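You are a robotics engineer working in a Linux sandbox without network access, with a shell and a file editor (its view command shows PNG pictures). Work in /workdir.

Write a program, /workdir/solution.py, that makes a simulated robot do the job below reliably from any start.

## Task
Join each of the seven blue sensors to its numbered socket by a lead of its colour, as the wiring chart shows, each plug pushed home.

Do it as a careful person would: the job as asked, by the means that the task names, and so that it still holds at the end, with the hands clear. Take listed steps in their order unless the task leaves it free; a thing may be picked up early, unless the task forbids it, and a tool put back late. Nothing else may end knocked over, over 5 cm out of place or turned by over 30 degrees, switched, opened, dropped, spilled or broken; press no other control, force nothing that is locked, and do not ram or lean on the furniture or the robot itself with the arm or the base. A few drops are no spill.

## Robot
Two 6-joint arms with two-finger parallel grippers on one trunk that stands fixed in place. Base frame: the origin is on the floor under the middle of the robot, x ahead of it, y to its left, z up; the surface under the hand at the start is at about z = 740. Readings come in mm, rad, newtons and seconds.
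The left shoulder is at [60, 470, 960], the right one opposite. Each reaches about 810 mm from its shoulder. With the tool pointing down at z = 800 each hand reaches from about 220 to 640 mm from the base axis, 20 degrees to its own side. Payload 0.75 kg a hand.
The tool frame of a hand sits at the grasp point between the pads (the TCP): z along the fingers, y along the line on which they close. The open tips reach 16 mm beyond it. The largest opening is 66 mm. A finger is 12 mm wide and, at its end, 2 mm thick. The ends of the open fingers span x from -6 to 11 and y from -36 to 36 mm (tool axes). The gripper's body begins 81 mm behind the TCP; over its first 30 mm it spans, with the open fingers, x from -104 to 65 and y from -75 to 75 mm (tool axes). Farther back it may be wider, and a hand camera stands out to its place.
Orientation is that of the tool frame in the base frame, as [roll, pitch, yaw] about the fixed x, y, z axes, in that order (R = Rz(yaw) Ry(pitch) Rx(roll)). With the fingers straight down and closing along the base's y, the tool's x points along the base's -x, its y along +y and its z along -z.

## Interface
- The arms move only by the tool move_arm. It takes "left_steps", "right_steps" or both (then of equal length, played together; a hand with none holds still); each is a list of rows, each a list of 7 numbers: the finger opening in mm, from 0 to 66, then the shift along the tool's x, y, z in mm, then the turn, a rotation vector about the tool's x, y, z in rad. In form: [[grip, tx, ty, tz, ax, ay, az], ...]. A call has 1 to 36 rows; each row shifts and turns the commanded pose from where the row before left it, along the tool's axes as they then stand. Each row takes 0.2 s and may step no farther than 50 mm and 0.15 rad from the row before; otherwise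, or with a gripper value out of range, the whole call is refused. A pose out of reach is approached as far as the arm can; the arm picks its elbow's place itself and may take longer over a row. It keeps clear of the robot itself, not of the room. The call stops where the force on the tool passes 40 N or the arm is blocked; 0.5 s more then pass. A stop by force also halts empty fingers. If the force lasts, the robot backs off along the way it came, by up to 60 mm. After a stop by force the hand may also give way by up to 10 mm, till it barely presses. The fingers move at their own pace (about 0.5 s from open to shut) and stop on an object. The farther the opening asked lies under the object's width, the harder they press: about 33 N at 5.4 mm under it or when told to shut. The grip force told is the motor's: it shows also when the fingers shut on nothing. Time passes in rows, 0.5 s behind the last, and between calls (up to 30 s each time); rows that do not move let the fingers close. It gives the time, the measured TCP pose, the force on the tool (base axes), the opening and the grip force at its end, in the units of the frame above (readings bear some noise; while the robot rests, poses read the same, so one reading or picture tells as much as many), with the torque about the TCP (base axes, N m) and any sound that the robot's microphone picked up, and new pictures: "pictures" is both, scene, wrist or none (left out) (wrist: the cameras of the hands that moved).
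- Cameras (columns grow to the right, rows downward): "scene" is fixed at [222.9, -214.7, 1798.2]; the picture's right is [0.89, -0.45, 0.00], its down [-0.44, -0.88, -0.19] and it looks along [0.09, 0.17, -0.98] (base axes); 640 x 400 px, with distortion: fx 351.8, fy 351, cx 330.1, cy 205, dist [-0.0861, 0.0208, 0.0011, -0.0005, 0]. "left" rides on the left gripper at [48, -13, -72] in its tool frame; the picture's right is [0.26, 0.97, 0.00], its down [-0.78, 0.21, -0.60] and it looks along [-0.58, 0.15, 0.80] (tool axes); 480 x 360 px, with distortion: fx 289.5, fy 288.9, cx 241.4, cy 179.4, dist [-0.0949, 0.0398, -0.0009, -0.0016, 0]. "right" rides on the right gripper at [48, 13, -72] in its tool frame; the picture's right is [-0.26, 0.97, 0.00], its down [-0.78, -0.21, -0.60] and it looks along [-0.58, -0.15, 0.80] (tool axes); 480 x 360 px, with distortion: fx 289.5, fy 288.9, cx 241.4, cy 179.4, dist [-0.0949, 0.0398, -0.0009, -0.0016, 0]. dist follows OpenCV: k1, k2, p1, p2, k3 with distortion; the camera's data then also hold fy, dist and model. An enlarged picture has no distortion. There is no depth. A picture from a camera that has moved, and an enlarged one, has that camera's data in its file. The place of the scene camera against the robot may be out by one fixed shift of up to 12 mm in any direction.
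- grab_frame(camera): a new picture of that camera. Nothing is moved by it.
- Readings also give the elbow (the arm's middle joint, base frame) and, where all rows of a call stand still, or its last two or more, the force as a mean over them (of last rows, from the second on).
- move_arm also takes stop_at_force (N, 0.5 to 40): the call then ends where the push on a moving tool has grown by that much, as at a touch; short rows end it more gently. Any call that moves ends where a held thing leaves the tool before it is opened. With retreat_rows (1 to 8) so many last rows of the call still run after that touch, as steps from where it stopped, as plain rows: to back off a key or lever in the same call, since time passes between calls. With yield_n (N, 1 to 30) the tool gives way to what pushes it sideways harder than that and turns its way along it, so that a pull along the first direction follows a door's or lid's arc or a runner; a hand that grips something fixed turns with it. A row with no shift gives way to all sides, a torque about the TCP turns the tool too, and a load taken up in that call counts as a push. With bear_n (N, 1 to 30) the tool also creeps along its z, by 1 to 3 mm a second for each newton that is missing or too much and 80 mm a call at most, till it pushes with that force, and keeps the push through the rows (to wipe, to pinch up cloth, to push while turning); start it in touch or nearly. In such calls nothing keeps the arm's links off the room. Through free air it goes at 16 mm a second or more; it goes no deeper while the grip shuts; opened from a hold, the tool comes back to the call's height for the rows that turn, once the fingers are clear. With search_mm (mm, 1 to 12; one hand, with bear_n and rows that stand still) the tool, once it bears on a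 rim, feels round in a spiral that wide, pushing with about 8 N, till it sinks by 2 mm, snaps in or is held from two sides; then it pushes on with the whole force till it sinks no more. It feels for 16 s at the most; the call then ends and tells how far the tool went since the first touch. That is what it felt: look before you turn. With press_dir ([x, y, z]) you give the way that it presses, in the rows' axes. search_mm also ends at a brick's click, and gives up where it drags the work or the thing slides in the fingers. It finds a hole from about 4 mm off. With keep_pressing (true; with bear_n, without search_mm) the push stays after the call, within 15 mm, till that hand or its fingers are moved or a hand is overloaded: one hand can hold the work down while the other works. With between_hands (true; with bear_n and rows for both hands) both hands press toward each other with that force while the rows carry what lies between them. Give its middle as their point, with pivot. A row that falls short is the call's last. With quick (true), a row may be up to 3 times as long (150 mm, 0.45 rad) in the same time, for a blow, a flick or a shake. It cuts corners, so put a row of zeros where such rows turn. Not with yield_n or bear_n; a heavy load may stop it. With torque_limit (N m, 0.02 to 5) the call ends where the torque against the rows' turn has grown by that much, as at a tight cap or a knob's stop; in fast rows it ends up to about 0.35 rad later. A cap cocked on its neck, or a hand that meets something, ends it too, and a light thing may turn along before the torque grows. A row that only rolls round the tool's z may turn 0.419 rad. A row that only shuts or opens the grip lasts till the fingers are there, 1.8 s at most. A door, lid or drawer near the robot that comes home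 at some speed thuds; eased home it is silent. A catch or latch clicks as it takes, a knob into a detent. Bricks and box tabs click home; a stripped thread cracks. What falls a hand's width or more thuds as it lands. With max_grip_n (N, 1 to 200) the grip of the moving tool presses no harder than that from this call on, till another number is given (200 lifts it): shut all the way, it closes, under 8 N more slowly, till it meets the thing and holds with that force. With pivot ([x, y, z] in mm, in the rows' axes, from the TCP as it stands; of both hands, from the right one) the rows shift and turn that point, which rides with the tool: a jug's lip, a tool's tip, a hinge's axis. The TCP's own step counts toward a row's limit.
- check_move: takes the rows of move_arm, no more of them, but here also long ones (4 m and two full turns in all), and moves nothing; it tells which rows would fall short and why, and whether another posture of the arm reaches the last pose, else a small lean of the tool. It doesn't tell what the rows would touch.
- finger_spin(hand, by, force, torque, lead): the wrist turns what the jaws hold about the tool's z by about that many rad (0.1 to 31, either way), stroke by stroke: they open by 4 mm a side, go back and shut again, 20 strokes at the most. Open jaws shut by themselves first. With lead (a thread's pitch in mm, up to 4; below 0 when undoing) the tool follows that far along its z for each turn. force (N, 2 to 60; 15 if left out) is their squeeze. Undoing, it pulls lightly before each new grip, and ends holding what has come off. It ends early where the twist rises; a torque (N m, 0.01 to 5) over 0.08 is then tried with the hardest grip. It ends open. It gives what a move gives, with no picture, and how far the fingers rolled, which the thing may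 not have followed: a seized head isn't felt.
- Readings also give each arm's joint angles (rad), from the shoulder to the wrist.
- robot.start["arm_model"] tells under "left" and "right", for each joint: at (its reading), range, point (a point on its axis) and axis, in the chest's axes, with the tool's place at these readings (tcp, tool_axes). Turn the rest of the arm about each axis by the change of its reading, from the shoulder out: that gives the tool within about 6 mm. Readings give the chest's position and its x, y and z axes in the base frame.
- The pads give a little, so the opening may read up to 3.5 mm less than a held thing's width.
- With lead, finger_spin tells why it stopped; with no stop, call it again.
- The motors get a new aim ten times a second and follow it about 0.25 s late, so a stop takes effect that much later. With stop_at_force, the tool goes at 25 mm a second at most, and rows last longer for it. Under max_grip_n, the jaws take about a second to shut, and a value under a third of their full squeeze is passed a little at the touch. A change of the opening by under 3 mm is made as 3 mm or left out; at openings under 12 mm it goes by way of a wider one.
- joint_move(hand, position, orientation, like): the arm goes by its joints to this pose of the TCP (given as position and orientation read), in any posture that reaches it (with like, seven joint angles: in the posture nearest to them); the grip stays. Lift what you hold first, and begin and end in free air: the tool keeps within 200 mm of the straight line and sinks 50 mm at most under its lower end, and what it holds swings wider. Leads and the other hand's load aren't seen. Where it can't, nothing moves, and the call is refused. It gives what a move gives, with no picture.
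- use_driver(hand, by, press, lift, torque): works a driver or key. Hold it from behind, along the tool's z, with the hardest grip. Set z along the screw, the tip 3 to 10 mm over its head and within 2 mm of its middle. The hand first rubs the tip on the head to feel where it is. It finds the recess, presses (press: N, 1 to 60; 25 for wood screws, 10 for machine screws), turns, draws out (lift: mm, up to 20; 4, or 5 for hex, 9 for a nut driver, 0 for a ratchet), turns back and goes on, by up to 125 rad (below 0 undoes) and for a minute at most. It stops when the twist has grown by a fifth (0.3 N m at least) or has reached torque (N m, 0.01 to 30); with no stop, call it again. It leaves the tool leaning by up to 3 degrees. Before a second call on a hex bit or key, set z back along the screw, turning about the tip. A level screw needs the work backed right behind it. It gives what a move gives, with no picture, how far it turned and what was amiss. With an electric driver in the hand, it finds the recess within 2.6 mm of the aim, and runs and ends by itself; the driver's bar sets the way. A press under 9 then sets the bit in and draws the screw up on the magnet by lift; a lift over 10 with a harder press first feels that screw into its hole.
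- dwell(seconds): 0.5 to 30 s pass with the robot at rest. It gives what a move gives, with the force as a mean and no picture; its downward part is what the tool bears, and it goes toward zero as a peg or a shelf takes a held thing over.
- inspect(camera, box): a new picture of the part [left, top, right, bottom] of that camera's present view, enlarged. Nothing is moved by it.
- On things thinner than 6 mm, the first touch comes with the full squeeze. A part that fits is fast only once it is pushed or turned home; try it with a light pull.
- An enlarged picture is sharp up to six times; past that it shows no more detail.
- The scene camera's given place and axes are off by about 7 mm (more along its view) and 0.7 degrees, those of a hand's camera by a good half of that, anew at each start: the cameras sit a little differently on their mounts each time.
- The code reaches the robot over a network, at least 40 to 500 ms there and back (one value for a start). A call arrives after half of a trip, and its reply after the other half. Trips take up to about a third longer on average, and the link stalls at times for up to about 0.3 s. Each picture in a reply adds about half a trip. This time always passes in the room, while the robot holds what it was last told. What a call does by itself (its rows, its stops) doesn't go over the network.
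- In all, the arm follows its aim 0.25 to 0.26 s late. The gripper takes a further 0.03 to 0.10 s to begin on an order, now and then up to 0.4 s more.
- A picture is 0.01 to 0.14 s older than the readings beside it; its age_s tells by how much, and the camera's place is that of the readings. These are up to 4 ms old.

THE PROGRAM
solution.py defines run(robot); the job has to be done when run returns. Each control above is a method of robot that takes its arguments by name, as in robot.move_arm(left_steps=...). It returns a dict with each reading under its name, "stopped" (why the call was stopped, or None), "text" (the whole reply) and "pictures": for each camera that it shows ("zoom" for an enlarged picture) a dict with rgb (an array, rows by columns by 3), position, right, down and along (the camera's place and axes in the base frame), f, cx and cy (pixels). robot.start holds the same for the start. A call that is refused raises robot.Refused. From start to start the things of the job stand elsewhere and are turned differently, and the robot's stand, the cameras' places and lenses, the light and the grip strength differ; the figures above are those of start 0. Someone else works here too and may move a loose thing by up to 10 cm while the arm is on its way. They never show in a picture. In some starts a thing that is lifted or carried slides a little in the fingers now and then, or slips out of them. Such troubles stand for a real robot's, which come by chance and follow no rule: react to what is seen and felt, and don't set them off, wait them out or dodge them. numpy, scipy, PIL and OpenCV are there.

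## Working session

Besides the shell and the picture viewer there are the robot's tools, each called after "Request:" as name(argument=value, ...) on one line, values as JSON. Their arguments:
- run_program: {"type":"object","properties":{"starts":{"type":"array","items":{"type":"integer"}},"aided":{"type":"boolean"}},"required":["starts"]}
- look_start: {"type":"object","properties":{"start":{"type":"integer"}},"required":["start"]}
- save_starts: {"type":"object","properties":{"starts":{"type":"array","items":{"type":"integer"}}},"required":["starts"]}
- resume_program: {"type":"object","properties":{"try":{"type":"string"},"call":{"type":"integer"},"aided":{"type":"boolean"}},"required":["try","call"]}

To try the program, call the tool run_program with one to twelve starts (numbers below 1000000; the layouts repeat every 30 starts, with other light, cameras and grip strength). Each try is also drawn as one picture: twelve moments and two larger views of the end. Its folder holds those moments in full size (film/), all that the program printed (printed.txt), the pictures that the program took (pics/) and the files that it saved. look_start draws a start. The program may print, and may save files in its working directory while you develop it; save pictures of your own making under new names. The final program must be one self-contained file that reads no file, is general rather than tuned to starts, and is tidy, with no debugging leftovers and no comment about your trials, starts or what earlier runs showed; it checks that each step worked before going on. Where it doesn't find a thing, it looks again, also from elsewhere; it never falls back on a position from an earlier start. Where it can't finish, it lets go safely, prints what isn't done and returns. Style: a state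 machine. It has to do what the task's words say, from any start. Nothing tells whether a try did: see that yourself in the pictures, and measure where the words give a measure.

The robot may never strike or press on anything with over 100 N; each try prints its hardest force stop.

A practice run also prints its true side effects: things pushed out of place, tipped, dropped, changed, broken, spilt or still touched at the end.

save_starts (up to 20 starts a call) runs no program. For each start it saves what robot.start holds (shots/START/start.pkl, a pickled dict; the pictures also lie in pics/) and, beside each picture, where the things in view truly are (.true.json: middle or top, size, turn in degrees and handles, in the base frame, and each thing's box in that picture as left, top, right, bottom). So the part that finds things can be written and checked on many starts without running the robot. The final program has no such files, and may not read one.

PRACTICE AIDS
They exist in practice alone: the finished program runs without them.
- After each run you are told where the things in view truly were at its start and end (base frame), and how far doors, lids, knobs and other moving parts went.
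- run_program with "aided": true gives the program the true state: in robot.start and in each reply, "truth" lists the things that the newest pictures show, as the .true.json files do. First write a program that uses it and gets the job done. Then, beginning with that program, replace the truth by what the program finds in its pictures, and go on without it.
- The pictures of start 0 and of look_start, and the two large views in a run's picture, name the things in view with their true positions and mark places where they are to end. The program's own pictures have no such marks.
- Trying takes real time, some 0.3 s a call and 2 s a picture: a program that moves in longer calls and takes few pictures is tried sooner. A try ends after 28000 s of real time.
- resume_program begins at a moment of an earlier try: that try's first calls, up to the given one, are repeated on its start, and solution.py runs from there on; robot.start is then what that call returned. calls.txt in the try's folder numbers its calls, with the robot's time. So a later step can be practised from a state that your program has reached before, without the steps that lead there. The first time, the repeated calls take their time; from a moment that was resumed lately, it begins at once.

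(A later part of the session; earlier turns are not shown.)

```bash
cd /workdir && cat src/g_rig.py src/z_dev.py
```

```text
# ---------------------------------------------------------------- moving and looking

class Setback(Exception):
    """A step did not work out."""


class Rig:
    """Both arms and the cameras, with what is known of the things that the arms must keep off."""

    READY = np.array([0.45, -0.17, 1.65, 0.0, 1.68, 0.0])

    def __init__(self, robot):
        self.robot, self.calibration = robot, Calibration()
        self.arms = [Arm(robot.start, hand, self.calibration) for hand in HANDS]
        self.scene = View(robot.start["pictures"]["scene"])
        self.panel = self.chart = None
        self.heard, self.pops = "", 0
        for arm in self.arms:
            behind, outward = np.r_[2.3, self.READY[1:]], np.r_[-1.0, self.READY[1:]]
            arm.parking = outward if self.hides(arm, behind) > self.hides(arm, outward) + 0.1 else behind

    def hides(self, arm, q):
        """The share of the bench that an arm in a posture would hide from the scene camera."""
        middles, radii = arm.balls(q)
        rays = unit(lattice(BENCH_MIDDLE, np.eye(3)[:2], (280, 500), (40, 40)) - self.scene.p)
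        ways = middles - self.scene.p
        near = np.linalg.norm(np.cross(ways[:, None], rays), axis=2) < radii[:, None] + 20
        return (near & (ways @ rays.T > 0)).any(0).mean()

    def other(self, arm):
        return self.arms[1 - self.arms.index(arm)]

    def call(self, control, **arguments):
        reply = getattr(self.robot, control)(**arguments)
        for arm in self.arms:
            arm.take(reply)
        sound = " ".join(line for line in reply["text"].splitlines() if line.startswith("heard"))
        self.heard += sound
        self.pops += "pop" in sound
        return reply

    def play(self, aims, **options):
        """Takes each arm through its list of aims, given as joint angles or as told poses."""
        rows, told = {arm: [] for arm in aims}, {arm: arm.told for arm in aims}
        for step in zip(*aims.values()):
            poses = {arm: aim if isinstance(aim, tuple) else forward(arm.hand, aim) for arm, aim in zip(aims, step)}
            sizes = [np.linalg.norm(pose_change(told[arm], pose).reshape(2, 3), axis=1) for arm, pose in poses.items()]
            for left in range(1 + int((np.array(sizes) / [48, 0.145]).max()), 0, -1):
                for arm, pose in poses.items():
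                    p, R = told[arm]
                    shift, turning = pose_change(told[arm], pose).reshape(2, 3) @ R / left
                    shift, turning = shift.round(1), turning.round(3)  # the steps that the robot takes
                    rows[arm].append([arm.opening, *shift.tolist(), *turning.tolist()])
                    told[arm] = p + R @ shift, R @ turn(turning)
        for k in range(0, max(map(len, rows.values())), 36):
            steps = {arm.hand + "_steps": rows[arm][k:k + 36] for arm in rows}
            reply = self.call("move_arm", **steps, **options)
            if reply["stopped"]:
                for arm in aims:
                    arm.told, arm.adrift = arm.reading, True
                raise Setback(f"the arm was stopped ({reply['stopped']})")
        for arm in aims:
            arm.told = told[arm]
        self.check_grips()

    def check_grips(self):
        for arm in self.arms:
            if arm.grip and not arm.holds:
                raise Setback(f"the {arm.hand} hand doesn't hold the lead")

    def reach(self, arm, goal):
        """Joint angles for a goal that is given as a pose or as joint angles."""
        q = arm.joints(goal) if isinstance(goal, tuple) else goal
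        if q is None:
            raise Setback(f"the {arm.hand} arm can't reach there")
        return q

    def go(self, goals, speed=150.0, smooth=False):
        """Moves arms straight to their goals, together; smoothly, for a hanging lead's sake."""
        ends = {arm: self.reach(arm, goal) for arm, goal in goals.items()}
        seconds = max(max(np.linalg.norm(forward(arm.hand, q)[0] - arm.reading[0]) / speed,
                          abs(q - arm.q).max() * 300 / speed) for arm, q in ends.items())
        count = int(np.clip(seconds / 0.2, 21, 36)) if smooth else 1 + int(seconds / 0.2)
        shares = np.arange(1, count + 1) / count
        if smooth:
            shares -= np.sin(2 * np.pi * shares) / (2 * np.pi)
        aims = {}
        for arm, q in ends.items():
            way = arm.way(arm.q, q, shares[:-1]) + [q]
            aims[arm] = [arm.led(b, b - a) for a, b in zip([arm.q] + way, way)]
        self.play(aims)

    def clearance(self, arm, q):
        """How far the arm stays from the bench, the desk, the panel, the chart and the other arm."""
        middles, radii = arm.balls(q)
        others, their_radii = self.other(arm).balls(self.other(arm).q)
        gaps = [middles[:, 2] - TABLE, box_distance(middles, (-300, -650, 0), (DESK_FRONT, 650, DESK_TOP)),
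                (np.linalg.norm(middles[:, None] - others, axis=2) - their_radii).min(1)]
        gaps += [thing.distance(middles) for thing in (self.panel, self.chart) if thing]
        return (np.min(gaps, axis=0) - radii).min()

    def travel(self, arm, goal):
        """Moves an empty hand to a goal, by a way that keeps clear of things."""
        end = self.reach(arm, goal)
        if arm.parked:
            self.swing(arm, self.READY)
        a, b = arm.reading[0], forward(arm.hand, end)[0]
        wanted = min(self.clearance(arm, arm.q) - 3, self.clearance(arm, end) - 3, 25)
        best = None
        for level, aside in ((0, 0), (950, 0), (1050, 0), (1050, 120), (1150, 120), (1100, 240)):
            stops = [arm.q, end]
            if level:
                shift = np.array([0, -arm.side * aside, 0])
                stops[1:1] = [arm.placed(np.r_[p[:2], max(p[2], level)] + shift, q) for q, p in ((arm.q, a), (end, b))]
            room = min(self.clearance(arm, q) for pair in zip(stops, stops[1:])
                       for q in arm.way(*pair, np.linspace(0, 1, 9)))
            if best is None or room > best[0]:
                best = room, stops
            if room >= wanted:
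                break
        for q in best[1][1:]:
            if abs(q - arm.q).max() > 0.03 or q is end:
                self.go({arm: q})

    def swing(self, arm, q):
        """A joint move through free air, after which the told pose is known exactly."""
        p, R = forward(arm.hand, q)
        reply = self.call("joint_move", hand=arm.hand, position=p.tolist(), like=np.insert(q, 2, 0).tolist(),
                          orientation=Rotation.from_matrix(R).as_euler("xyz").tolist())
        arm.adrift = bool(reply["stopped"])
        arm.told = arm.reading if arm.adrift else (p, R)
        if arm.adrift:
            raise Setback(f"the arm was stopped ({reply['stopped']})")

    def look_at(self, arm, point, azimuth, lean, distance):
        """Brings a point into the half of the hand camera's picture that the fingers leave free."""
        R = leaning(arm.side * azimuth * DEGREE, lean * DEGREE)
        place = point - R @ (unit(arm.mount[1] @ [0, -0.36, 1]) * distance + arm.mount[0])
        for _ in range(30):
            q = arm.joints((place, R))
            if q is not None and q[2] > 0.5:
                break
            place = place + 10 * unit((shoulder(arm.hand) + [200, 0, 0] - place) * [1, 1, 0])
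        arm.opening = 8.0
        self.travel(arm, (place, R))

    def park(self, arm):
        """Takes an arm out of the way of the other one and of the scene camera."""
        if not arm.parked:
            self.travel(arm, self.READY)
            self.swing(arm, arm.parking)

    def creep(self, arm, pose):
        """A short move that also learns how far each joint has to be led."""
        goal = self.reach(arm, pose)
        way = goal - arm.q
        self.play({arm: [arm.led(goal, way)]})
        arm.learn_lead(goal, way)

    def settle(self, arm, pose, within, point=(0, 0, 0), tries=8):
        """Creeps up to a pose, till a point of the tool is within these distances (level, height)."""
        for _ in range(tries):
            p, R = arm.pose
            miss = p + R @ point - pose[0] - pose[1] @ point
            if np.hypot(*miss[:2]) < within[0] and abs(miss[2]) < within[1]:
                return
            self.creep(arm, pose)

    def peck(self, arm, told):
        """Lifts the tool and lets it down to a told pose, always by the same way, so that the
        joints' friction holds it back alike each time."""
        across = unit(np.cross(UP, told[0] - shoulder(arm.hand)))
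        way = np.array([(4, 34), (9, 35), (8, 28), (5, 22), (2.5, 16), (0, 10), (0, 5), (0, 0)]) @ [across, UP]
        raised = inverse(arm.hand, *told) - [0, 0.045, 0, 0, 0, 0]
        self.play({arm: [raised] + [moved(told, shift) for shift in way]})

    def press(self, arm, told, force):
        """Aims beyond a told pose by as much as makes the tool push with this force."""
        J = jacobian(arm.hand, arm.q)
        aim = nudged(told, J @ (J[:3].T @ force / arm.STIFFNESS))
        self.play({arm: [aim, aim]})

    def set_fingers(self, arm, opening, grip=None, force=200):
        arm.opening, arm.grip = float(opening), grip
        self.play({arm: [arm.told]}, max_grip_n=force)

    def shut_on(self, arm, grip, plug, gently=False):
        """Grips a lead; gently and with the joints eased, where the fingers may brush something fixed."""
        if gently:
            self.play({arm: [arm.led(arm.q, 0)]})
            self.set_fingers(arm, 0, force=7)
        arm.held = Plug(plug.colour, plug.tip, plug.axis).seen_from(arm.pose)
        self.set_fingers(arm, 0, grip)
        log("shut", arm.hand, arm.gap, arm.held.tip, arm.held.axis)  #D

    def let_go(self, arm, back):
        arm.held = None
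        self.set_fingers(arm, 28)
        p, R = arm.reading
        self.go({arm: arm.placed(p - back * R[:, 2])}, 100)

    def picture(self, arm=None, corner=None, zoom=1.0):
        """A picture from an arm's camera or the scene camera, or the part from a corner on, enlarged."""
        lens, name = (arm.lens, arm.hand) if arm else (self.scene, "scene")
        if zoom < 1.1:
            view = View(self.robot.grab_frame(camera=name)["pictures"][name])
        else:
            size = lens.size / zoom
            corner = np.clip(corner, 0, lens.size - size)
            box = np.round(np.r_[corner, corner + size]).astype(int).tolist()
            view = View(self.robot.inspect(camera=name, box=box)["pictures"]["zoom"])
        if arm:
            R = view.R @ arm.mount[1].T
            arm.q = arm.merged(arm.q, (view.p - R @ arm.mount[0], R))
        view.p, view.R = arm.camera if arm else (self.scene.p, self.scene.R)
        return view

    def close_up(self, arm, point, radius):
        """A picture of all that lies within a radius of a point."""
        lens, pose = (arm.lens, arm.camera) if arm else (self.scene, (self.scene.p, self.scene.R))
        pixels = lens.project(point + radius * np.vstack([pose[1].T[:2], -pose[1].T[:2]]), pose)
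        zoom = min((lens.size / np.ptp(pixels, axis=0)).min(), 6.0)
        return self.picture(arm, (pixels.min(0) + pixels.max(0) - lens.size / zoom) / 2, zoom)

    def cover(self, points, zoom):
        """Enlarged scene pictures that together show all these points."""
        views, size = [], self.scene.size / zoom
        pixels = self.scene.project(points)
        pixels = pixels[self.scene.inside(pixels, 3)]
        while len(pixels):
            first = pixels[pixels[:, 0].argmin()]
            corners = np.clip(first - 3 - np.outer(np.linspace(0, 1, 9), [0, size[1] - 6]), 0, self.scene.size - size)
            shown = (abs(pixels - corners[:, None] - size / 2) <= size / 2 - 2).all(2)
            k = shown.sum(1).argmax()
            views.append(self.picture(None, corners[k], zoom))
            pixels = pixels[~shown[k]]
        return views

    def free_half(self, arm):
        """Two enlarged pictures that show what lies beyond a hand's fingers."""
        return [self.picture(arm, (share * arm.lens.size[0], 0), 2.0) for share in (0, 0.5)]

    def sight(self, arm, enough=45):
        """Corrects the calibration by an arm's picture of the panel. Returns the picture with the
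        camera's pose as the picture itself tells it, or None if it doesn't show the panel."""
        view = self.picture(arm)
        J, spread = self.calibration.spread(arm.hand, arm.q, arm.mount)
        fit = PanelFit(view, self.panel, spread + np.diag(np.r_[[1.5] * 3, [0.006] * 3] ** 2))
        d, _, count = fit.best()
        log("sight", arm.hand, count, d * DEG)  #D
        keepsight(view, d, count >= enough, arm)  #D
        if count < enough:
            return None
        held = arm.held and arm.held.carried(arm.pose).seen_from(arm.camera)
        self.calibration.learn(J, spread, *fit_pose(view, spread, *fit.edges(d, 2), 0.6, d)[:2])
        arm.held = held and held.carried(arm.camera).seen_from(arm.pose)
        view.p, view.R = nudged((view.p, view.R), d)
        return view

    def find_plug(self, arm, guess, reaches, swing, lying=False, held=False):
        """Looks for a plug near a guess with an arm's camera. The reaches are sideways, along the plug
        and toward the camera. Returns None if it isn't there."""
        middle = guess.at(31.0)
        view = self.close_up(arm, guess.at(24.0), max(reaches[0] + 20, reaches[1] + 32))
        distance = np.linalg.norm(middle - view.p)
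        front = UP if lying else unit(np.cross(guess.axis, np.cross(view.p - middle, guess.axis)))
        side = unit(np.cross(front, guess.axis))
        middles = lattice(middle, (side, guess.axis, front if lying else unit(view.p - middle)), reaches,
                          (1.5, 2.0, 0.08 * distance))
        axes = unit(lattice(guess.axis, (side, front), (0.1, swing) if held else (swing, 0), (0.12, 0.2)))
        spread = np.diag([16.0, 16.0, 4.0]) if lying else 0.06 * distance
        best = None
        for exposure in (1.0, 1.5, 0.7):
            finder = PlugFinder(view, exposure * arm.light, view.f[0] / distance)
            for rough in finder.best(guess.colour, middles, axes, 3, held):
                if best and best.score > 0.55:
                    break
                plug = fit_plug(view, rough, rough, spread, 0.25)
                plug.score *= finder.scores(plug.colour, plug.tip[None], plug.axis[None], held)[0]
                log("   cand", exposure, round(rough.score, 2), round(plug.score, 2), plug.at(31.0) - middle, plug.axis)  #D
                if plug.score > (best.score if best else 0.2):
                    best = plug
            if best and best.score > 0.55:
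                break
        keep(view, guess, best, arm.light)  #D
        return best

    def measure_held(self, arm):
        """Looks how the plug sits in the fingers. A poor view doesn't overrule a better one."""
        if arm.grip is not BY_PLUG:
            return
        for reaches, swing in (((3, 8, 6), 0.3), ((3, 16, 12), 0.9)):
            known = arm.held.carried(arm.pose)
            if plug := self.find_plug(arm, known, reaches, swing, held=True):
                change = max(np.linalg.norm(plug.at(along) - known.at(along)) for along in (0.0, 40.0))
                if plug.score >= max(min(known.score, 0.65), min(0.2 + 0.1 * change, 0.55)):
                    arm.held = plug.seen_from(arm.pose)
            log("held", arm.hand, arm.gap, arm.held.tip, arm.held.axis, plug and round(plug.score, 2) or 0)  #D
            if arm.held.score > 0.45:
                break


import pickle, traceback, time
np.set_printoptions(precision=1,suppress=True,linewidth=200,formatter={'float':lambda v:f'{v:.2f}' if abs(v)<1.5 else f'{v:.1f}'})
LOG=open('log.txt','w'); DEG=np.r_[1,1,1,57.3,57.3,57.3]; G={'n':0,'clock':0,'calls':0}
def log(*a): print(*a,file=LOG,flush=True)
def now(): return f"t{G['clock']:.0f}#{G['calls']}"
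def dump(name,view,**kw):
    G['n']+=1; d={k:v for k,v in view.__dict__.items() if k in ('p','R','f','c','dist','size')}; d['rgb']=cv2.imencode('.png',view.rgb)[1]; d.update(kw)
    rig=G['job'].rig; pickle.dump((name,'',d,rig.panel.__dict__ if rig.panel else None),open(f"p{G['n']:03d}_{name}.pkl",'wb'))
def pl(p): return p and (p.colour,p.tip,p.axis,p.score)
def keep(view,guess,best,light): dump('plug',view,guess=pl(guess),best=pl(best),light=light); log(f"   p{G['n']:03d}")
def keepsight(view,d,ok,arm):
    if G.get('full') or not ok: dump('sight',view,d=d); log(f"   p{G['n']:03d}")
def keepsurvey(S,best):
    k=best[-1] if len(best)>1 else None; log('survey',round(best[0],1),f"s{G['n']+1:03d}",' '.join(f'{p.colour[0]}{p.score:.2f}' for p in S.plugs))
    im=np.clip(S.rgb[:,:,::-1]*(130/np.median(S.rgb)),0,255).astype(np.uint8).copy()
    for p in S.plugs: cv2.circle(im,tuple((p.at(0.)[:2]-S.low).astype(int).tolist()),5,(0,0,255) if k and p is k.plug else (255,0,0),2)
    G['n']+=1; cv2.imwrite(f"s{G['n']:03d}.jpg",im.transpose(1,0,2)[::-1,::-1])
def snap(rig,arm,name):
    if G.get('full') or name=='fail': dump(name,rig.picture(arm),best=pl(arm.held.carried(arm.pose)) if arm.held else None)
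def overview(rig,force=False):
    if True: dump('s',rig.close_up(None,rig.panel.world([-50,0,850]),230))
def setback(job,e):
    log('SETBACK',e,'|',*[f'{a.hand[0]} {a.pose[0].round()} {a.gap}' for a in job.rig.arms]); rig=job.rig
    if rig.panel:
        dump('x',rig.picture())
        for a in rig.arms:
            if not a.parked: dump('x',rig.picture(a))
    log(f"   p{G['n']:03d}")
class Spy:
    def __init__(s,robot): s.r=robot; s.start=robot.start; s.Refused=robot.Refused
    def __getattr__(s,name):
        def f(**kw):
            r=getattr(s.r,name)(**kw); G['calls']+=1; G['clock']=r.get('clock',G['clock'])
            extra=[l for l in r.get('text','').split('\n') if l and not l.startswith(('left','right','chest','clock','stops so','new pic','enlarged','heard: snap'))]
            if name not in ('inspect','grab_frame') and (r['stopped'] or extra): log('NOTE',now(),name,r['stopped'],extra)
            return r
        return f
class Pk(pickle.Pickler):
    def persistent_id(s,o):
        if isinstance(o,Spy): return 'SPY'
        if o is BY_PLUG: return 'BY_PLUG'
        if o is BY_CABLE: return 'BY_CABLE'
        if isinstance(o,type) and globals().get(o.__name__) is o and o.__module__==__name__: return o.__name__
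        if isinstance(o,np.ndarray) and o.size>50000: return 'NONE'
class Up(pickle.Unpickler):
    def persistent_load(s,k): return G['spy'] if k=='SPY' else None if k=='NONE' else globals()[k]
def checkpoint(job,state):
    log('==',state,now()); Pk(open(f"c{G['calls']:04d}_{state}.ck",'wb')).dump((job,state,G['n'],G['calls']))
def run(robot):
    t=time.time(); G['spy']=Spy(robot); G['full']=FULL; state='find_panel'
    if RESUME:
        import io,base64
        job,state,G['n'],G['calls']=Up(io.BytesIO(base64.b64decode(RESUME))).load()
    else: job=Job(G['spy'])
    G['job']=job
    try: job.run(state)
    except Exception as e:
        log(traceback.format_exc()); print('EXC',repr(e))
        for a in job.rig.arms: log(a.hand,a.pose[0],a.q,a.gap); dump('end',job.rig.picture(a))
    overview(job.rig,True); print('done',job.done,now(),round(time.time()-t))
```

```bash
cd /workdir && cat src/d_survey.py src/h_pick.py src/i_hole.py
```

```text
# ---------------------------------------------------------------- the leads on the bench

CABLE_LENGTH = 370.0


def stitch(views, points):
    """The colours that a set of pictures shows at these points, and where they show any."""
    margin, colours = np.zeros(points.shape[:-1]), np.zeros(points.shape, np.uint8)
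    for view in views:
        pixels = view.project(points)
        inward = np.minimum(pixels, view.size - 1 - pixels).min(-1)
        better = inward > margin
        if better.any():
            colours[better], margin[better] = sample(view.rgb, pixels[better]), inward[better]
    return colours, margin > 0


def course(*plugs):
    """Points 1 mm apart along these plugs and the cables traced from them."""
    ways = [np.vstack([plug.at(np.arange(0.0, PLUG_END, 5))[:, :2], plug.cable]) for plug in plugs]
    return np.vstack([ndimage.zoom(way, (5, 1), order=1) for way in ways])


class Survey:
    """A plan of the bench at 1 px/mm (columns along x, rows along y) from pictures taken at one
    place, and the plugs that lie on it. It serves as a view itself."""

    def __init__(self, views, low, high):
        self.p, self.low = views[0].p, np.array(low, float)
        x, y = np.meshgrid(np.arange(low[0], high[0]), np.arange(low[1], high[1]))
        points = np.dstack([x, y, np.full(x.shape, PLUG_LEVEL)])
        self.rgb, self.seen = stitch(views, points)
        self.size = np.array(x.shape[::-1])
        if self.seen.mean() < 0.01:
            raise Setback("the bench isn't in view")
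        light = np.median(self.rgb[self.seen], axis=0)
        self.rgb[~self.seen] = light
        shade = ndimage.percentile_filter(cv2.cvtColor(self.rgb, cv2.COLOR_RGB2GRAY)[::4, ::4], 75, 21)
        shade = cv2.resize(shade.astype(np.float32) + 1, self.size.tolist())
        self.finder = PlugFinder(self, light, 1.0, shade / np.median(shade[self.seen]))
        maps, disc = self.finder.maps, cv2.getStructuringElement(cv2.MORPH_ELLIPSE, (5, 5))
        maps["black"] = cv2.morphologyEx(maps["black"], cv2.MORPH_CLOSE, disc)  # fills in highlights
        self.plugs = self.find_plugs(points)

    inside = View.inside

    def project(self, points):
        d = np.asarray(points) - self.p
        return self.p[:2] - self.low + d[..., :2] * (PLUG_LEVEL - self.p[2]) / d[..., 2:]

    def share(self, colour, points):
        return sample(self.finder.maps[colour], points[..., :2] - self.low)

    def find_plugs(self, points):
        found, axes = [], [heading(a) for a in np.arange(36) * np.pi / 18]
        for colour in COLOURS:
            solid = cv2.blur(self.finder.maps[colour], (9, 9))[::3, ::3] > 0.7
            for rough in self.finder.best(colour, points[::3, ::3][solid], axes, 30):
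                near = lattice(rough.at(31.0), np.eye(3)[:2], (4, 4), (1, 1))
                found += self.finder.best(colour, near, [rot(2, a) @ rough.axis for a in np.linspace(-0.2, 0.2, 7)])
        plugs = []
        for plug in sorted(found, key=lambda p: -p.score):
            if plug.score < 0.33 or any(np.linalg.norm(plug.at(25.0) - p.at(25.0)) < 13 for p in plugs):
                continue
            plug.cable = self.trace(plug)
            across = unit(np.gradient(plug.cable, axis=0))[:, ::-1] * [7, -7]
            beside = np.minimum(*(self.share(plug.colour, plug.cable + s * across) for s in (-1, 1)))
            if (self.share(plug.colour, plug.cable) - beside)[:30].mean() > 1.15 - plug.score:
                plugs.append(plug)
        return plugs

    def leads(self, plugs):
        """These plugs, grouped by the cables that join them."""
        def apart(a, b):
            return np.linalg.norm(a.cable[-14:] - b.at(PLUG_END)[:2], axis=1).min()

        pairs = sorted(((min(apart(a, b), apart(b, a)), a, b) for a, b in itertools.combinations(plugs, 2)
                        if a.colour == b.colour), key=lambda pair: pair[0])
        leads, single = [], list(plugs)
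        for gap, a, b in pairs:
            if gap < 25 and a in single and b in single:
                leads.append((a, b))
                single = [plug for plug in single if plug not in (a, b)]
        return leads + [(plug,) for plug in single if plug.score > 0.55 or not leads]

    def drag(self, lead, other):
        """How hard lifting a lead would drag at another: 0 if they lie apart, else 1 and 2 more for
        each place where the other lies across it."""
        def along(way):
            apart = np.linalg.norm(way[:, None] - course(*other), axis=2).min(1)
            covered = (apart < 4) & (self.share(colour, way) > 0.6) & (colour != lead[0].colour)
            covered[:12] &= colour != "black"
            return int(apart.min() < 8) + 2 * ndimage.label(ndimage.binary_closing(covered, np.ones(5)))[1]

        colour = other[0].colour
        return 0 if other is lead else max(along(course(plug)) for plug in lead)

    def strands(self, plug):
        """Points along all plugs and cables but this plug and the start of its cable."""
        ways = [np.vstack([other.at(np.arange(0.0, PLUG_END, 5))[:, :2], other.cable[:50]])
                for other in self.plugs if other is not plug and other.score > 0.5]
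        return np.vstack(ways + [plug.cable[14:]])

    def trace(self, plug):
        """Points 5 mm apart along the cable that leaves a plug (a beam search on its colour)."""
        ridge = self.finder.maps[plug.colour]
        ridge = cv2.GaussianBlur(ridge, (0, 0), 1.0) - 0.5 * cv2.blur(ridge, (11, 11))
        paths = plug.at(PLUG_END)[None, None, :2]
        angles, scores = np.array([np.arctan2(plug.axis[1], plug.axis[0])]), np.zeros(1)
        bends = np.linspace(-0.5, 0.5, 11)
        for _ in range(int(CABLE_LENGTH / 5)):
            new = (angles[:, None] + bends).ravel()
            before = np.repeat(np.arange(len(angles)), len(bends))
            ends = paths[before, -1] + 5 * np.stack([np.cos(new), np.sin(new)], 1)
            gain = np.minimum(sample(ridge, ends - self.low), 0.5) - 2.0 * np.tile(bends, len(angles)) ** 2
            if paths.shape[1] > 8:
                gain -= 0.5 * (np.linalg.norm(paths[before, :-6] - ends[:, None], axis=2).min(1) < 3)
            order = np.argsort(-(scores[before] + gain))
            cells = np.c_[np.round(ends / 1.5), np.round(new / 0.15)][order]
            keep = order[np.sort(np.unique(cells, axis=0, return_index=True)[1])[:120]]
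            paths = np.concatenate([paths[before[keep]], ends[keep, None]], 1)
            angles, scores = new[keep], (scores[before] + gain)[keep]
        return paths[0]


# ---------------------------------------------------------------- taking a lead from the bench

def awkwardness(q):
    """A cost for postures with the arm stretched, the wrist straight or a joint near its limit."""
    if q is None:
        return np.inf
    room = np.minimum(q - JOINT_LOW, JOINT_HIGH - q)
    return (10 * max(0.9 - q[2], 0) ** 2 + 40 * max(0.55 - q[4], 0) ** 2
            + 100 * (np.maximum(0.15 - room, 0) ** 2).sum())


class Pick:
    """A way to take a lead from the bench."""

    def __init__(self, arm, grip, plug, angle, skew, tilt):
        self.arm, self.grip, self.plug, self.angle, self.skew, self.tilt = arm, grip, plug, angle, skew, tilt
        self.opening = (30.0 if grip is BY_PLUG else 22.0) + 16 * abs(skew)
        self.cost, self.entangled = 0.0, False

    def gripped(self):
        """The plug as the closing fingers will turn it."""
        place = np.r_[self.plug.at(self.grip.place)[:2], self.plug.at(31.0)[2]]
        axis = rot(2, self.skew) @ unit(self.plug.axis * [1, 1, 0])
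        return Plug(self.plug.colour, place - self.grip.place * axis, axis)

    def pose(self, height=0.0):
        """The tool pose at a height on the way down to the grip."""
        plug = self.gripped()
        down = turn(self.tilt * plug.axis) @ -UP
        return moved(self.grip.pose(plug, down, self.angle, 10.5 if self.grip is BY_PLUG else 9.0), -height * down)

    def clutter(self, survey):
        """A cost for what else would come between the fingers."""
        (p, R), plug, half = self.pose(), self.plug, self.opening / 2
        middle, ways = p + R @ [2.5, 0, 10], np.stack([unit(R[:, 0] * [1, 1, 0]), R[:, 1]])
        swept = lattice(middle, ways, (10, half + 4), (2, 1))
        beside = abs(np.cross(swept - plug.tip, plug.axis)[:, 2]) > (10 if self.grip is BY_PLUG else 6)
        covered = sum(survey.share(c, swept) * (beside | (c != plug.colour)) for c in COLOURS).mean()
        caught = (abs((survey.strands(plug) - middle[:2]) @ ways[:, :2].T) < [11, half + 1]).all(1).any()
        return 40 * covered + 7 * caught


def best_pick(rig, survey, plug, arm, grip):
    """The cheapest way for an arm to take a lead with a grip at this plug, or None."""
    best, least = None, np.inf
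    angles = (55,) if grip is BY_PLUG else (80, 70, 58, 46)
    options = sorted((0.004 * (a - angles[0]) ** 2 + 0.002 * s * s + 0.008 * t * t, a, s, t) for a in angles
                     for s in (0, -15, 15, -30, 30, -42, 42) for t in (0, -14, 14, -24, 24))
    for cost, *turns in options:
        if cost >= least:
            break
        pick = Pick(arm, grip, plug, *np.multiply(turns, DEGREE))
        q = arm.joints(pick.pose())
        cost += max(awkwardness(q), awkwardness(arm.joints(pick.pose(45))))
        if cost < least and (room := rig.clearance(arm, q)) > -3:
            pick.cost = cost + 0.1 * max(8 - room, 0) ** 2 + pick.clutter(survey)
            if pick.cost < least:
                best, least = pick, pick.cost
    return best


# ---------------------------------------------------------------- plugging and unplugging

TIP_BIAS = 1.7  # a held plug's tip lies this much farther from the hand than its outline suggests
DETENT, SEATED = 7.0, 11.0  # how deep the tip goes till it meets the catch, and till it is home


def upright(held, tip, azimuth):
    """The tool pose, facing an azimuth, that stands a held plug on its tip at a place."""
    R = leaning(azimuth, np.arccos(-held.axis[2]), -np.sign(held.axis[0]))
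    R = onto(R @ held.axis, UP) @ R
    return tip - R @ held.tip, R


def sits_well(held):
    """Whether a plug lies so in the fingers that it can be pushed home."""
    free = ([11, 0, 16] - held.tip) @ held.axis
    return free > SEATED + 0.5 and 38 * DEGREE < np.arccos(-held.axis[2]) < 76 * DEGREE and held.axis[0] < 0


class HoleWork:
    """The work of one hand at one hole of the panel, coming from an azimuth. The escort gives the other
    hand's goal for each distance by which the plug is short of the hole."""

    def __init__(self, rig, arm, hole, azimuth, escort):
        self.rig, self.arm, self.hole, self.azimuth, self.escort = rig, arm, hole, azimuth, escort
        self.place, self.ahead = rig.panel.holes[hole], heading(azimuth)
        self.touching = None  # the told pose at which the plug's tip is level with the hole's rim
        self.middle = None  # where the hole's middle was felt, from where it was seen

    def aim(self):
        """Looks where the hole lies for the arm as it now stands."""
        if view := self.rig.sight(self.arm):
            p, R = self.arm.camera
            self.place = p + R @ ((self.rig.panel.holes[self.hole] - view.p) @ view.R)

    def miss(self, along=0.0):
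        """How far a point of the held plug is from where it would be with the tip at the hole."""
        return self.arm.held.carried(self.arm.pose).at(along) - along * UP - self.place + TIP_BIAS * self.ahead

    @property
    def depth(self):
        return -self.miss()[2]

    def over(self, height, back):
        return upright(self.arm.held, self.place + height * UP - back * self.ahead, self.azimuth)

    def hover(self, height, back=0.0, speed=100):
        self.rig.go({self.arm: self.over(height, back), **self.escort(back)}, speed)

    def run_up(self, back):
        """As much of a low run-up to the hole as there is room for."""
        while back > 20:
            q = self.arm.joints(self.over(14, back))
            if q is not None and self.rig.clearance(self.arm, q) > 4:
                break
            back -= 10
        return back

    def insert(self):
        """Pecks lightly at the hole with the held plug till it enters, and then pushes it home. Each
        touch may shift the plug in the fingers, so it is measured anew for each peck. Finished leads
        lean over the sensors: coming in low pushes them aside, and backing off low frees the hand."""
        rig, arm = self.rig, self.arm
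        spots = lattice(np.zeros(3), np.eye(3)[:2], (3.5, 3.5), (0.25, 0.25))
        near = np.linalg.norm(spots[:, None] - spots, axis=2) < 1.2
        chances = 1 / (1 + (spots ** 2).sum(1) / 2) ** 2.5
        hindered = self.hole >= 7
        run_ups = itertools.cycle((130, 70, 100, 35) if hindered else (70, 35, 100))
        for attempt in range(12):
            back = self.run_up(next(run_ups)) if hindered else 15
            if attempt:
                self.hover(32, 15)
                self.hover(40, min(back, 70))
            if hindered or not attempt:
                self.hover(130, back)
            arm.held.score = min(0.8 * arm.held.score, 0.5)
            rig.measure_held(arm)
            if not sits_well(arm.held):
                raise Setback("the plug has shifted in the fingers")
            if hindered:
                log("  sweep", back)  #D
                self.hover(14, back)
                self.hover(11, -5, 60)
            target = spots[(near @ chances).argmax()]
            landed = self.peck(target)
            log("  peck", self.hole, target, landed)  #D
            hindered = landed[2] > 1 or np.linalg.norm((landed - target)[:2]) > 2.5 or attempt % 4 == 3
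            if landed[2] < 2.5 and np.hypot(*landed[:2]) < 3.5:
                if not self.enters():
                    chances *= 1 - 0.6 * (np.linalg.norm((spots - landed)[:, :2], axis=1) < 1.2)
                elif self.push_home():
                    log("SEATED", self.hole, arm.hand, arm.held.colour, self.miss() @ rot(2, self.azimuth))  #D
                    return
                else:
                    hindered = True
                self.pull_out()
            snap(rig, arm, "fail")  #D
        raise Setback("the plug doesn't go home")

    def peck(self, target):
        """Tries the way down in the air first, and then lets the tip down on a spot near the hole.
        Returns where it has landed."""
        rig, arm = self.rig, self.arm
        self.hover(22)
        self.aim()
        self.hover(12, TIP_BIAS, 50)
        told = moved(arm.told, -4 * UP)
        rig.peck(arm, told)
        self.aim()
        rig.measure_held(arm)
        told, rig.heard = moved(told, target - self.miss() - 3.5 * UP), ""
        rig.peck(arm, told)
        landed = self.miss()
        self.touching, self.middle = moved(told, (3.5 - landed[2]) * UP), (target + landed) / 2
        return landed

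    def bear(self, force, advance):
        """Pushes the plug with a force, expecting it to go so much deeper, and keeps the grip over the
        hole's middle, lest the plug jam. The elbow is left out of that: it sticks in so small a move."""
        arm = self.arm
        self.rig.press(arm, moved(self.touching, -min(self.depth + advance, 10.5) * UP), -force * UP)
        drift, tilt = (self.miss(31.0) - self.middle)[:2], np.cross(arm.held.carried(arm.pose).axis, UP)
        J, weights = jacobian(arm.hand, arm.q) * [1, 1, 0, 1, 1, 1], np.array([1, 1, 1, 25, 25, 8])
        change = np.linalg.lstsq(J * weights[:, None], np.r_[-drift, 0, tilt] * weights, rcond=None)[0]
        self.touching = nudged(self.touching, 0.8 * J @ change)
        log("    push", force, round(self.depth, 1), drift, np.degrees(arm.held.carried(arm.pose).axis[:2]), self.rig.heard)  #D

    def enters(self):
        for force, least in ((5, 1.6), (10, 4.2)):
            self.bear(force, 2.0)
            if self.depth < least:
                return False
        return True

    def push_home(self):
        """Pushes harder and harder till the plug snaps in. One that sticks is gripped anew."""
        for attempt in range(2):
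            for force in (5, 10, 14, 17, 20, 23)[0 if attempt else 2:]:
                self.bear(force, 0.8)
                if "snap" in self.rig.heard:
                    self.bear(min(force + 2, 20), 0.0)
                    break
            self.rig.press(self.arm, moved(self.touching, -self.depth * UP), 2 * UP)
            if "snap" in self.rig.heard:
                return True
            snap(self.rig, self.arm, "fail")  #D
            self.grip_standing(self.arm.held.colour, min(self.depth, DETENT))
        return False

    def standing(self, colour, depth):
        """A plug that stands in the hole, and the tool pose that grips it."""
        plug = Plug(colour, self.place - depth * UP - TIP_BIAS * self.ahead, UP)
        return plug, BY_PLUG.pose(plug, self.ahead, 57 * DEGREE, 5.0)

    def grip_standing(self, colour, depth):
        rig, arm = self.rig, self.arm
        plug, pose = self.standing(colour, depth)
        rig.set_fingers(arm, 22)
        rig.go({arm: moved(pose, 6 * UP)}, 50)
        rig.go({arm: pose}, 50)
        rig.settle(arm, pose, (1.0, 1.2), tries=4)
        rig.shut_on(arm, BY_PLUG, plug, gently=True)
        sinking = np.linalg.solve(jacobian(arm.hand, arm.q), np.r_[-5 * UP, 0, 0, 0])
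        self.touching = moved(forward(arm.hand, arm.led(arm.q, sinking)), depth * UP)
        self.middle = self.miss(31.0)

    def pull_out(self):
        """Pulls harder and harder till the plug is out: a plain lift would cant it in the hole."""
        pops = self.rig.pops
        for force in (-8, -14, -20, -26, -32):
            if self.depth > 1.6:
                self.bear(force, -2.0)
        self.rig.pops = pops
        if self.depth > 1.6:
            raise Setback("the plug doesn't come out")

    def unplug(self, colour):
        """Takes a seated plug out of the hole. Returns False if there is none."""
        rig, arm = self.rig, self.arm
        pose = self.standing(colour, SEATED)[1]
        arm.opening = 8.0
        rig.travel(arm, moved(pose, 70 * UP - 120 * pose[1][:, 2]))
        rig.go({arm: moved(pose, -45 * pose[1][:, 2])}, 100)
        self.aim()
        try:
            self.grip_standing(colour, SEATED)
        except Setback:
            if arm.adrift:
                raise
            rig.let_go(arm, 110)
            return False
        self.pull_out()
        self.hover(100, 0, 60)
        rig.measure_held(arm)
        return True
```

```bash
cd /workdir && ls runs | tail -8; ls runs/055*1028*/ | head -30; ls runs/055*1028*/pics | head -80 | tr '\n' ' '; cat src/b_panel.py | head -80
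```

```text
049_start117
049_start119
049_start122
049_start127
055_start1025
055_start1028
055_start1084
055_start1090
c0000_find_panel.ck
c0006_calibrate.ck
c0032_read_chart.ck
c0080_read_chart.ck
c0080_recover.ck
c0128_read_chart.ck
c0128_recover.ck
c0176_read_chart.ck
c0176_recover.ck
c0224_read_chart.ck
c0224_recover.ck
c0272_read_chart.ck
c0272_recover.ck
c0320_read_chart.ck
c0320_recover.ck
c0368_read_chart.ck
c0368_recover.ck
c0416_read_chart.ck
c0416_recover.ck
c0464_read_chart.ck
c0464_recover.ck
c0512_read_chart.ck
c0512_recover.ck
c0560_read_chart.ck
c0560_recover.ck
c0608_read_chart.ck
c0608_recover.ck
c0656_read_chart.ck
c0656_recover.ck
c0704_give_up.ck
000_left.json 000_left.png 000_right.json 000_right.png 000_scene.json 000_scene.png 006_scene.json 006_scene.png 007_zoom.json 007_zoom.png 011_left.json 011_left.png 013_left.json 013_left.png 016_left.json 016_left.png 018_left.json 018_left.png 021_left.json 021_left.png 028_right.json 028_right.png 030_right.json 030_right.png 033_right.json 033_right.png 035_right.json 035_right.png 038_right.json 038_right.png 042_scene.json 042_scene.png 043_zoom.json 043_zoom.png 044_zoom.json 044_zoom.png 045_zoom.json 045_zoom.png 046_zoom.json 046_zoom.png 047_zoom.json 047_zoom.png 048_zoom.json 048_zoom.png 049_zoom.json 049_zoom.png 050_zoom.json 050_zoom.png 054_left.json 054_left.png 055_zoom.json 055_zoom.png 056_zoom.json 056_zoom.png 058_left.json 058_left.png 059_zoom.json 059_zoom.png 060_zoom.json 060_zoom.png 062_left.json 062_left.png 063_zoom.json 063_zoom.png 065_zoom.json 065_zoom.png 067_left.json 067_left.png 068_zoom.json 068_zoom.png 069_zoom.json 069_zoom.png 076_right.json 076_right.png 077_zoom.json 077_zoom.png 078_zoom.json 078_zoom.png 080_right.json 080_right.png 

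# ---------------------------------------------------------------- the panel

PITCH, ROW_GAP = 44.0, 115.0
SOCKET_TOP, SENSOR_TOP = TABLE + 38.0, TABLE + 52.0
# Holes 0-6 are the sockets and 7-13 the sensors, each from left to right, about the panel's middle.
HOLES = np.array([[(r - 0.5) * ROW_GAP, (3 - k) * PITCH, (SOCKET_TOP, SENSOR_TOP)[r]]
                  for r in (0, 1) for k in range(7)])


class Panel:
    def __init__(self, middle, yaw):
        self.p, self.R, self.yaw = np.array([middle[0], middle[1], 0.0]), rot(2, yaw), yaw
        self.holes = self.world(HOLES)

    def world(self, points):
        return np.asarray(points, float) @ self.R.T + self.p

    def local(self, points):
        return (np.asarray(points, float) - self.p) @ self.R

    def distance(self, points):
        points = self.local(points)
        return np.minimum(box_distance(points, (-90, -158, 0), (-38, 158, SOCKET_TOP)),
                          box_distance(points, (25, -152, 0), (77, 152, SENSOR_TOP)))


def spot_panel(view):
    """The panel's rough place, from its row of blue sensors, or None."""
    r, g, b = np.moveaxis(cv2.blur(view.rgb, (2, 2)).astype(np.float32), -1, 0)
    blue = ramp((b - r) / (b + r + 10), 0.25, 0.45) * (b > 1.25 * g)
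    sensors = HOLES[7:, None]
    on = (sensors + [[10, -10, 0], [10, 10, 0], [-7, -10, 0], [-7, 10, 0]]).reshape(-1, 3)
    off = np.vstack([sensors[:, 0] + [-23, 0, 0], sensors[:, 0] + [42, 0, 0], HOLES[:7]])
    ends = sensors[[0, 6]] + [[[10, 44, 0]], [[10, -44, 0]]]
    best = 0.45, None
    middles = lattice(np.array([480.0, 0, 0]), np.eye(3)[:2], (180, 300), (5, 5))
    for yaw in np.radians([0, -6, 6, -12, 12]):
        def share(points):
            return view.sample(middles[:, None] + points.reshape(-1, 3) @ rot(2, yaw).T, blue).mean(1)

        scores = share(on) - share(off) - 0.1 * share(ends)
        if scores.max() > best[0]:
            best = scores.max(), Panel(middles[scores.argmax()], yaw)
    return best[1]


def fit_pose(view, spread, points, pixels, normals=None, noise=0.3, start=None):
    """Robust correction of a camera's pose from image points (or edge points with their
    normals), under a prior covariance. Returns it with its covariance and the residuals."""
    prior, pose = np.linalg.inv(spread), (view.p, view.R)
    d = np.zeros(6) if start is None else start.copy()
    steps = np.diag([0.01] * 3 + [1e-5] * 3)

    def residual(x):
        r = view.project(points, nudged(pose, x)) - pixels
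        return r.ravel() if normals is None else (r * normals).sum(1)

    for round_ in range(8):
        r = residual(d)
        J = np.stack([(residual(d + s) - r) / s.sum() for s in steps], 1)
        scale = max(2.5 * noise, np.median(abs(r)) * (3 if round_ < 5 else 0))
        w = 1 / (1 + (r / scale) ** 2) ** 2 / noise ** 2
        H = prior + J.T @ (J * w[:, None])
        d -= np.linalg.solve(H, prior @ d + J.T @ (w * r))
    return d, np.linalg.inv(H), residual(d)


# The white labels by the holes: row, two opposite corners about the hole, and the way they face.
LABELS = ((0, (-27.95, -10.0, 0.0), (-12.95, 10.0, 0.0), UP),
          (1, (-30.5, -17.15, 0.0), (-15.5, 17.15, 0.0), UP),
          (1, (-34.35, -16.1, -21.0), (-34.35, 16.1, -5.9), np.array([-1.0, 0.0, 0.0])))
RIM_RADIUS = 4.8


def panel_marks():
    """Points on the labels' edges and the holes' rims, each with its outward direction, the way its
    face looks, and whether it is on a rim."""
    marks = []
```

```bash
cd /workdir && python3 -c "
from PIL import Image
import glob
d='runs/055_start1028/pics/'
names=['042_scene','054_left','058_left','062_left','067_left','076_right','080_right']
fs=sorted(glob.glob(d+'08[0-9]_right.png'))+sorted(glob.glob(d+'09[0-9]_right.png'))
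print(fs)
ims=[Image.open(d+n+'.png').convert('RGB') for n in names]+[Image.open(f).convert('RGB') for f in fs[1:3]]
W=Image.new('RGB',(480*3,360*3))
for i,im in enumerate(ims): W.paste(im.resize((480,360)),(480*(i%3),360*(i//3)))
W.save('v/a.png')"
```

```text
['runs/055_start1028/pics/080_right.png', 'runs/055_start1028/pics/085_right.png', 'runs/055_start1028/pics/089_right.png']
```

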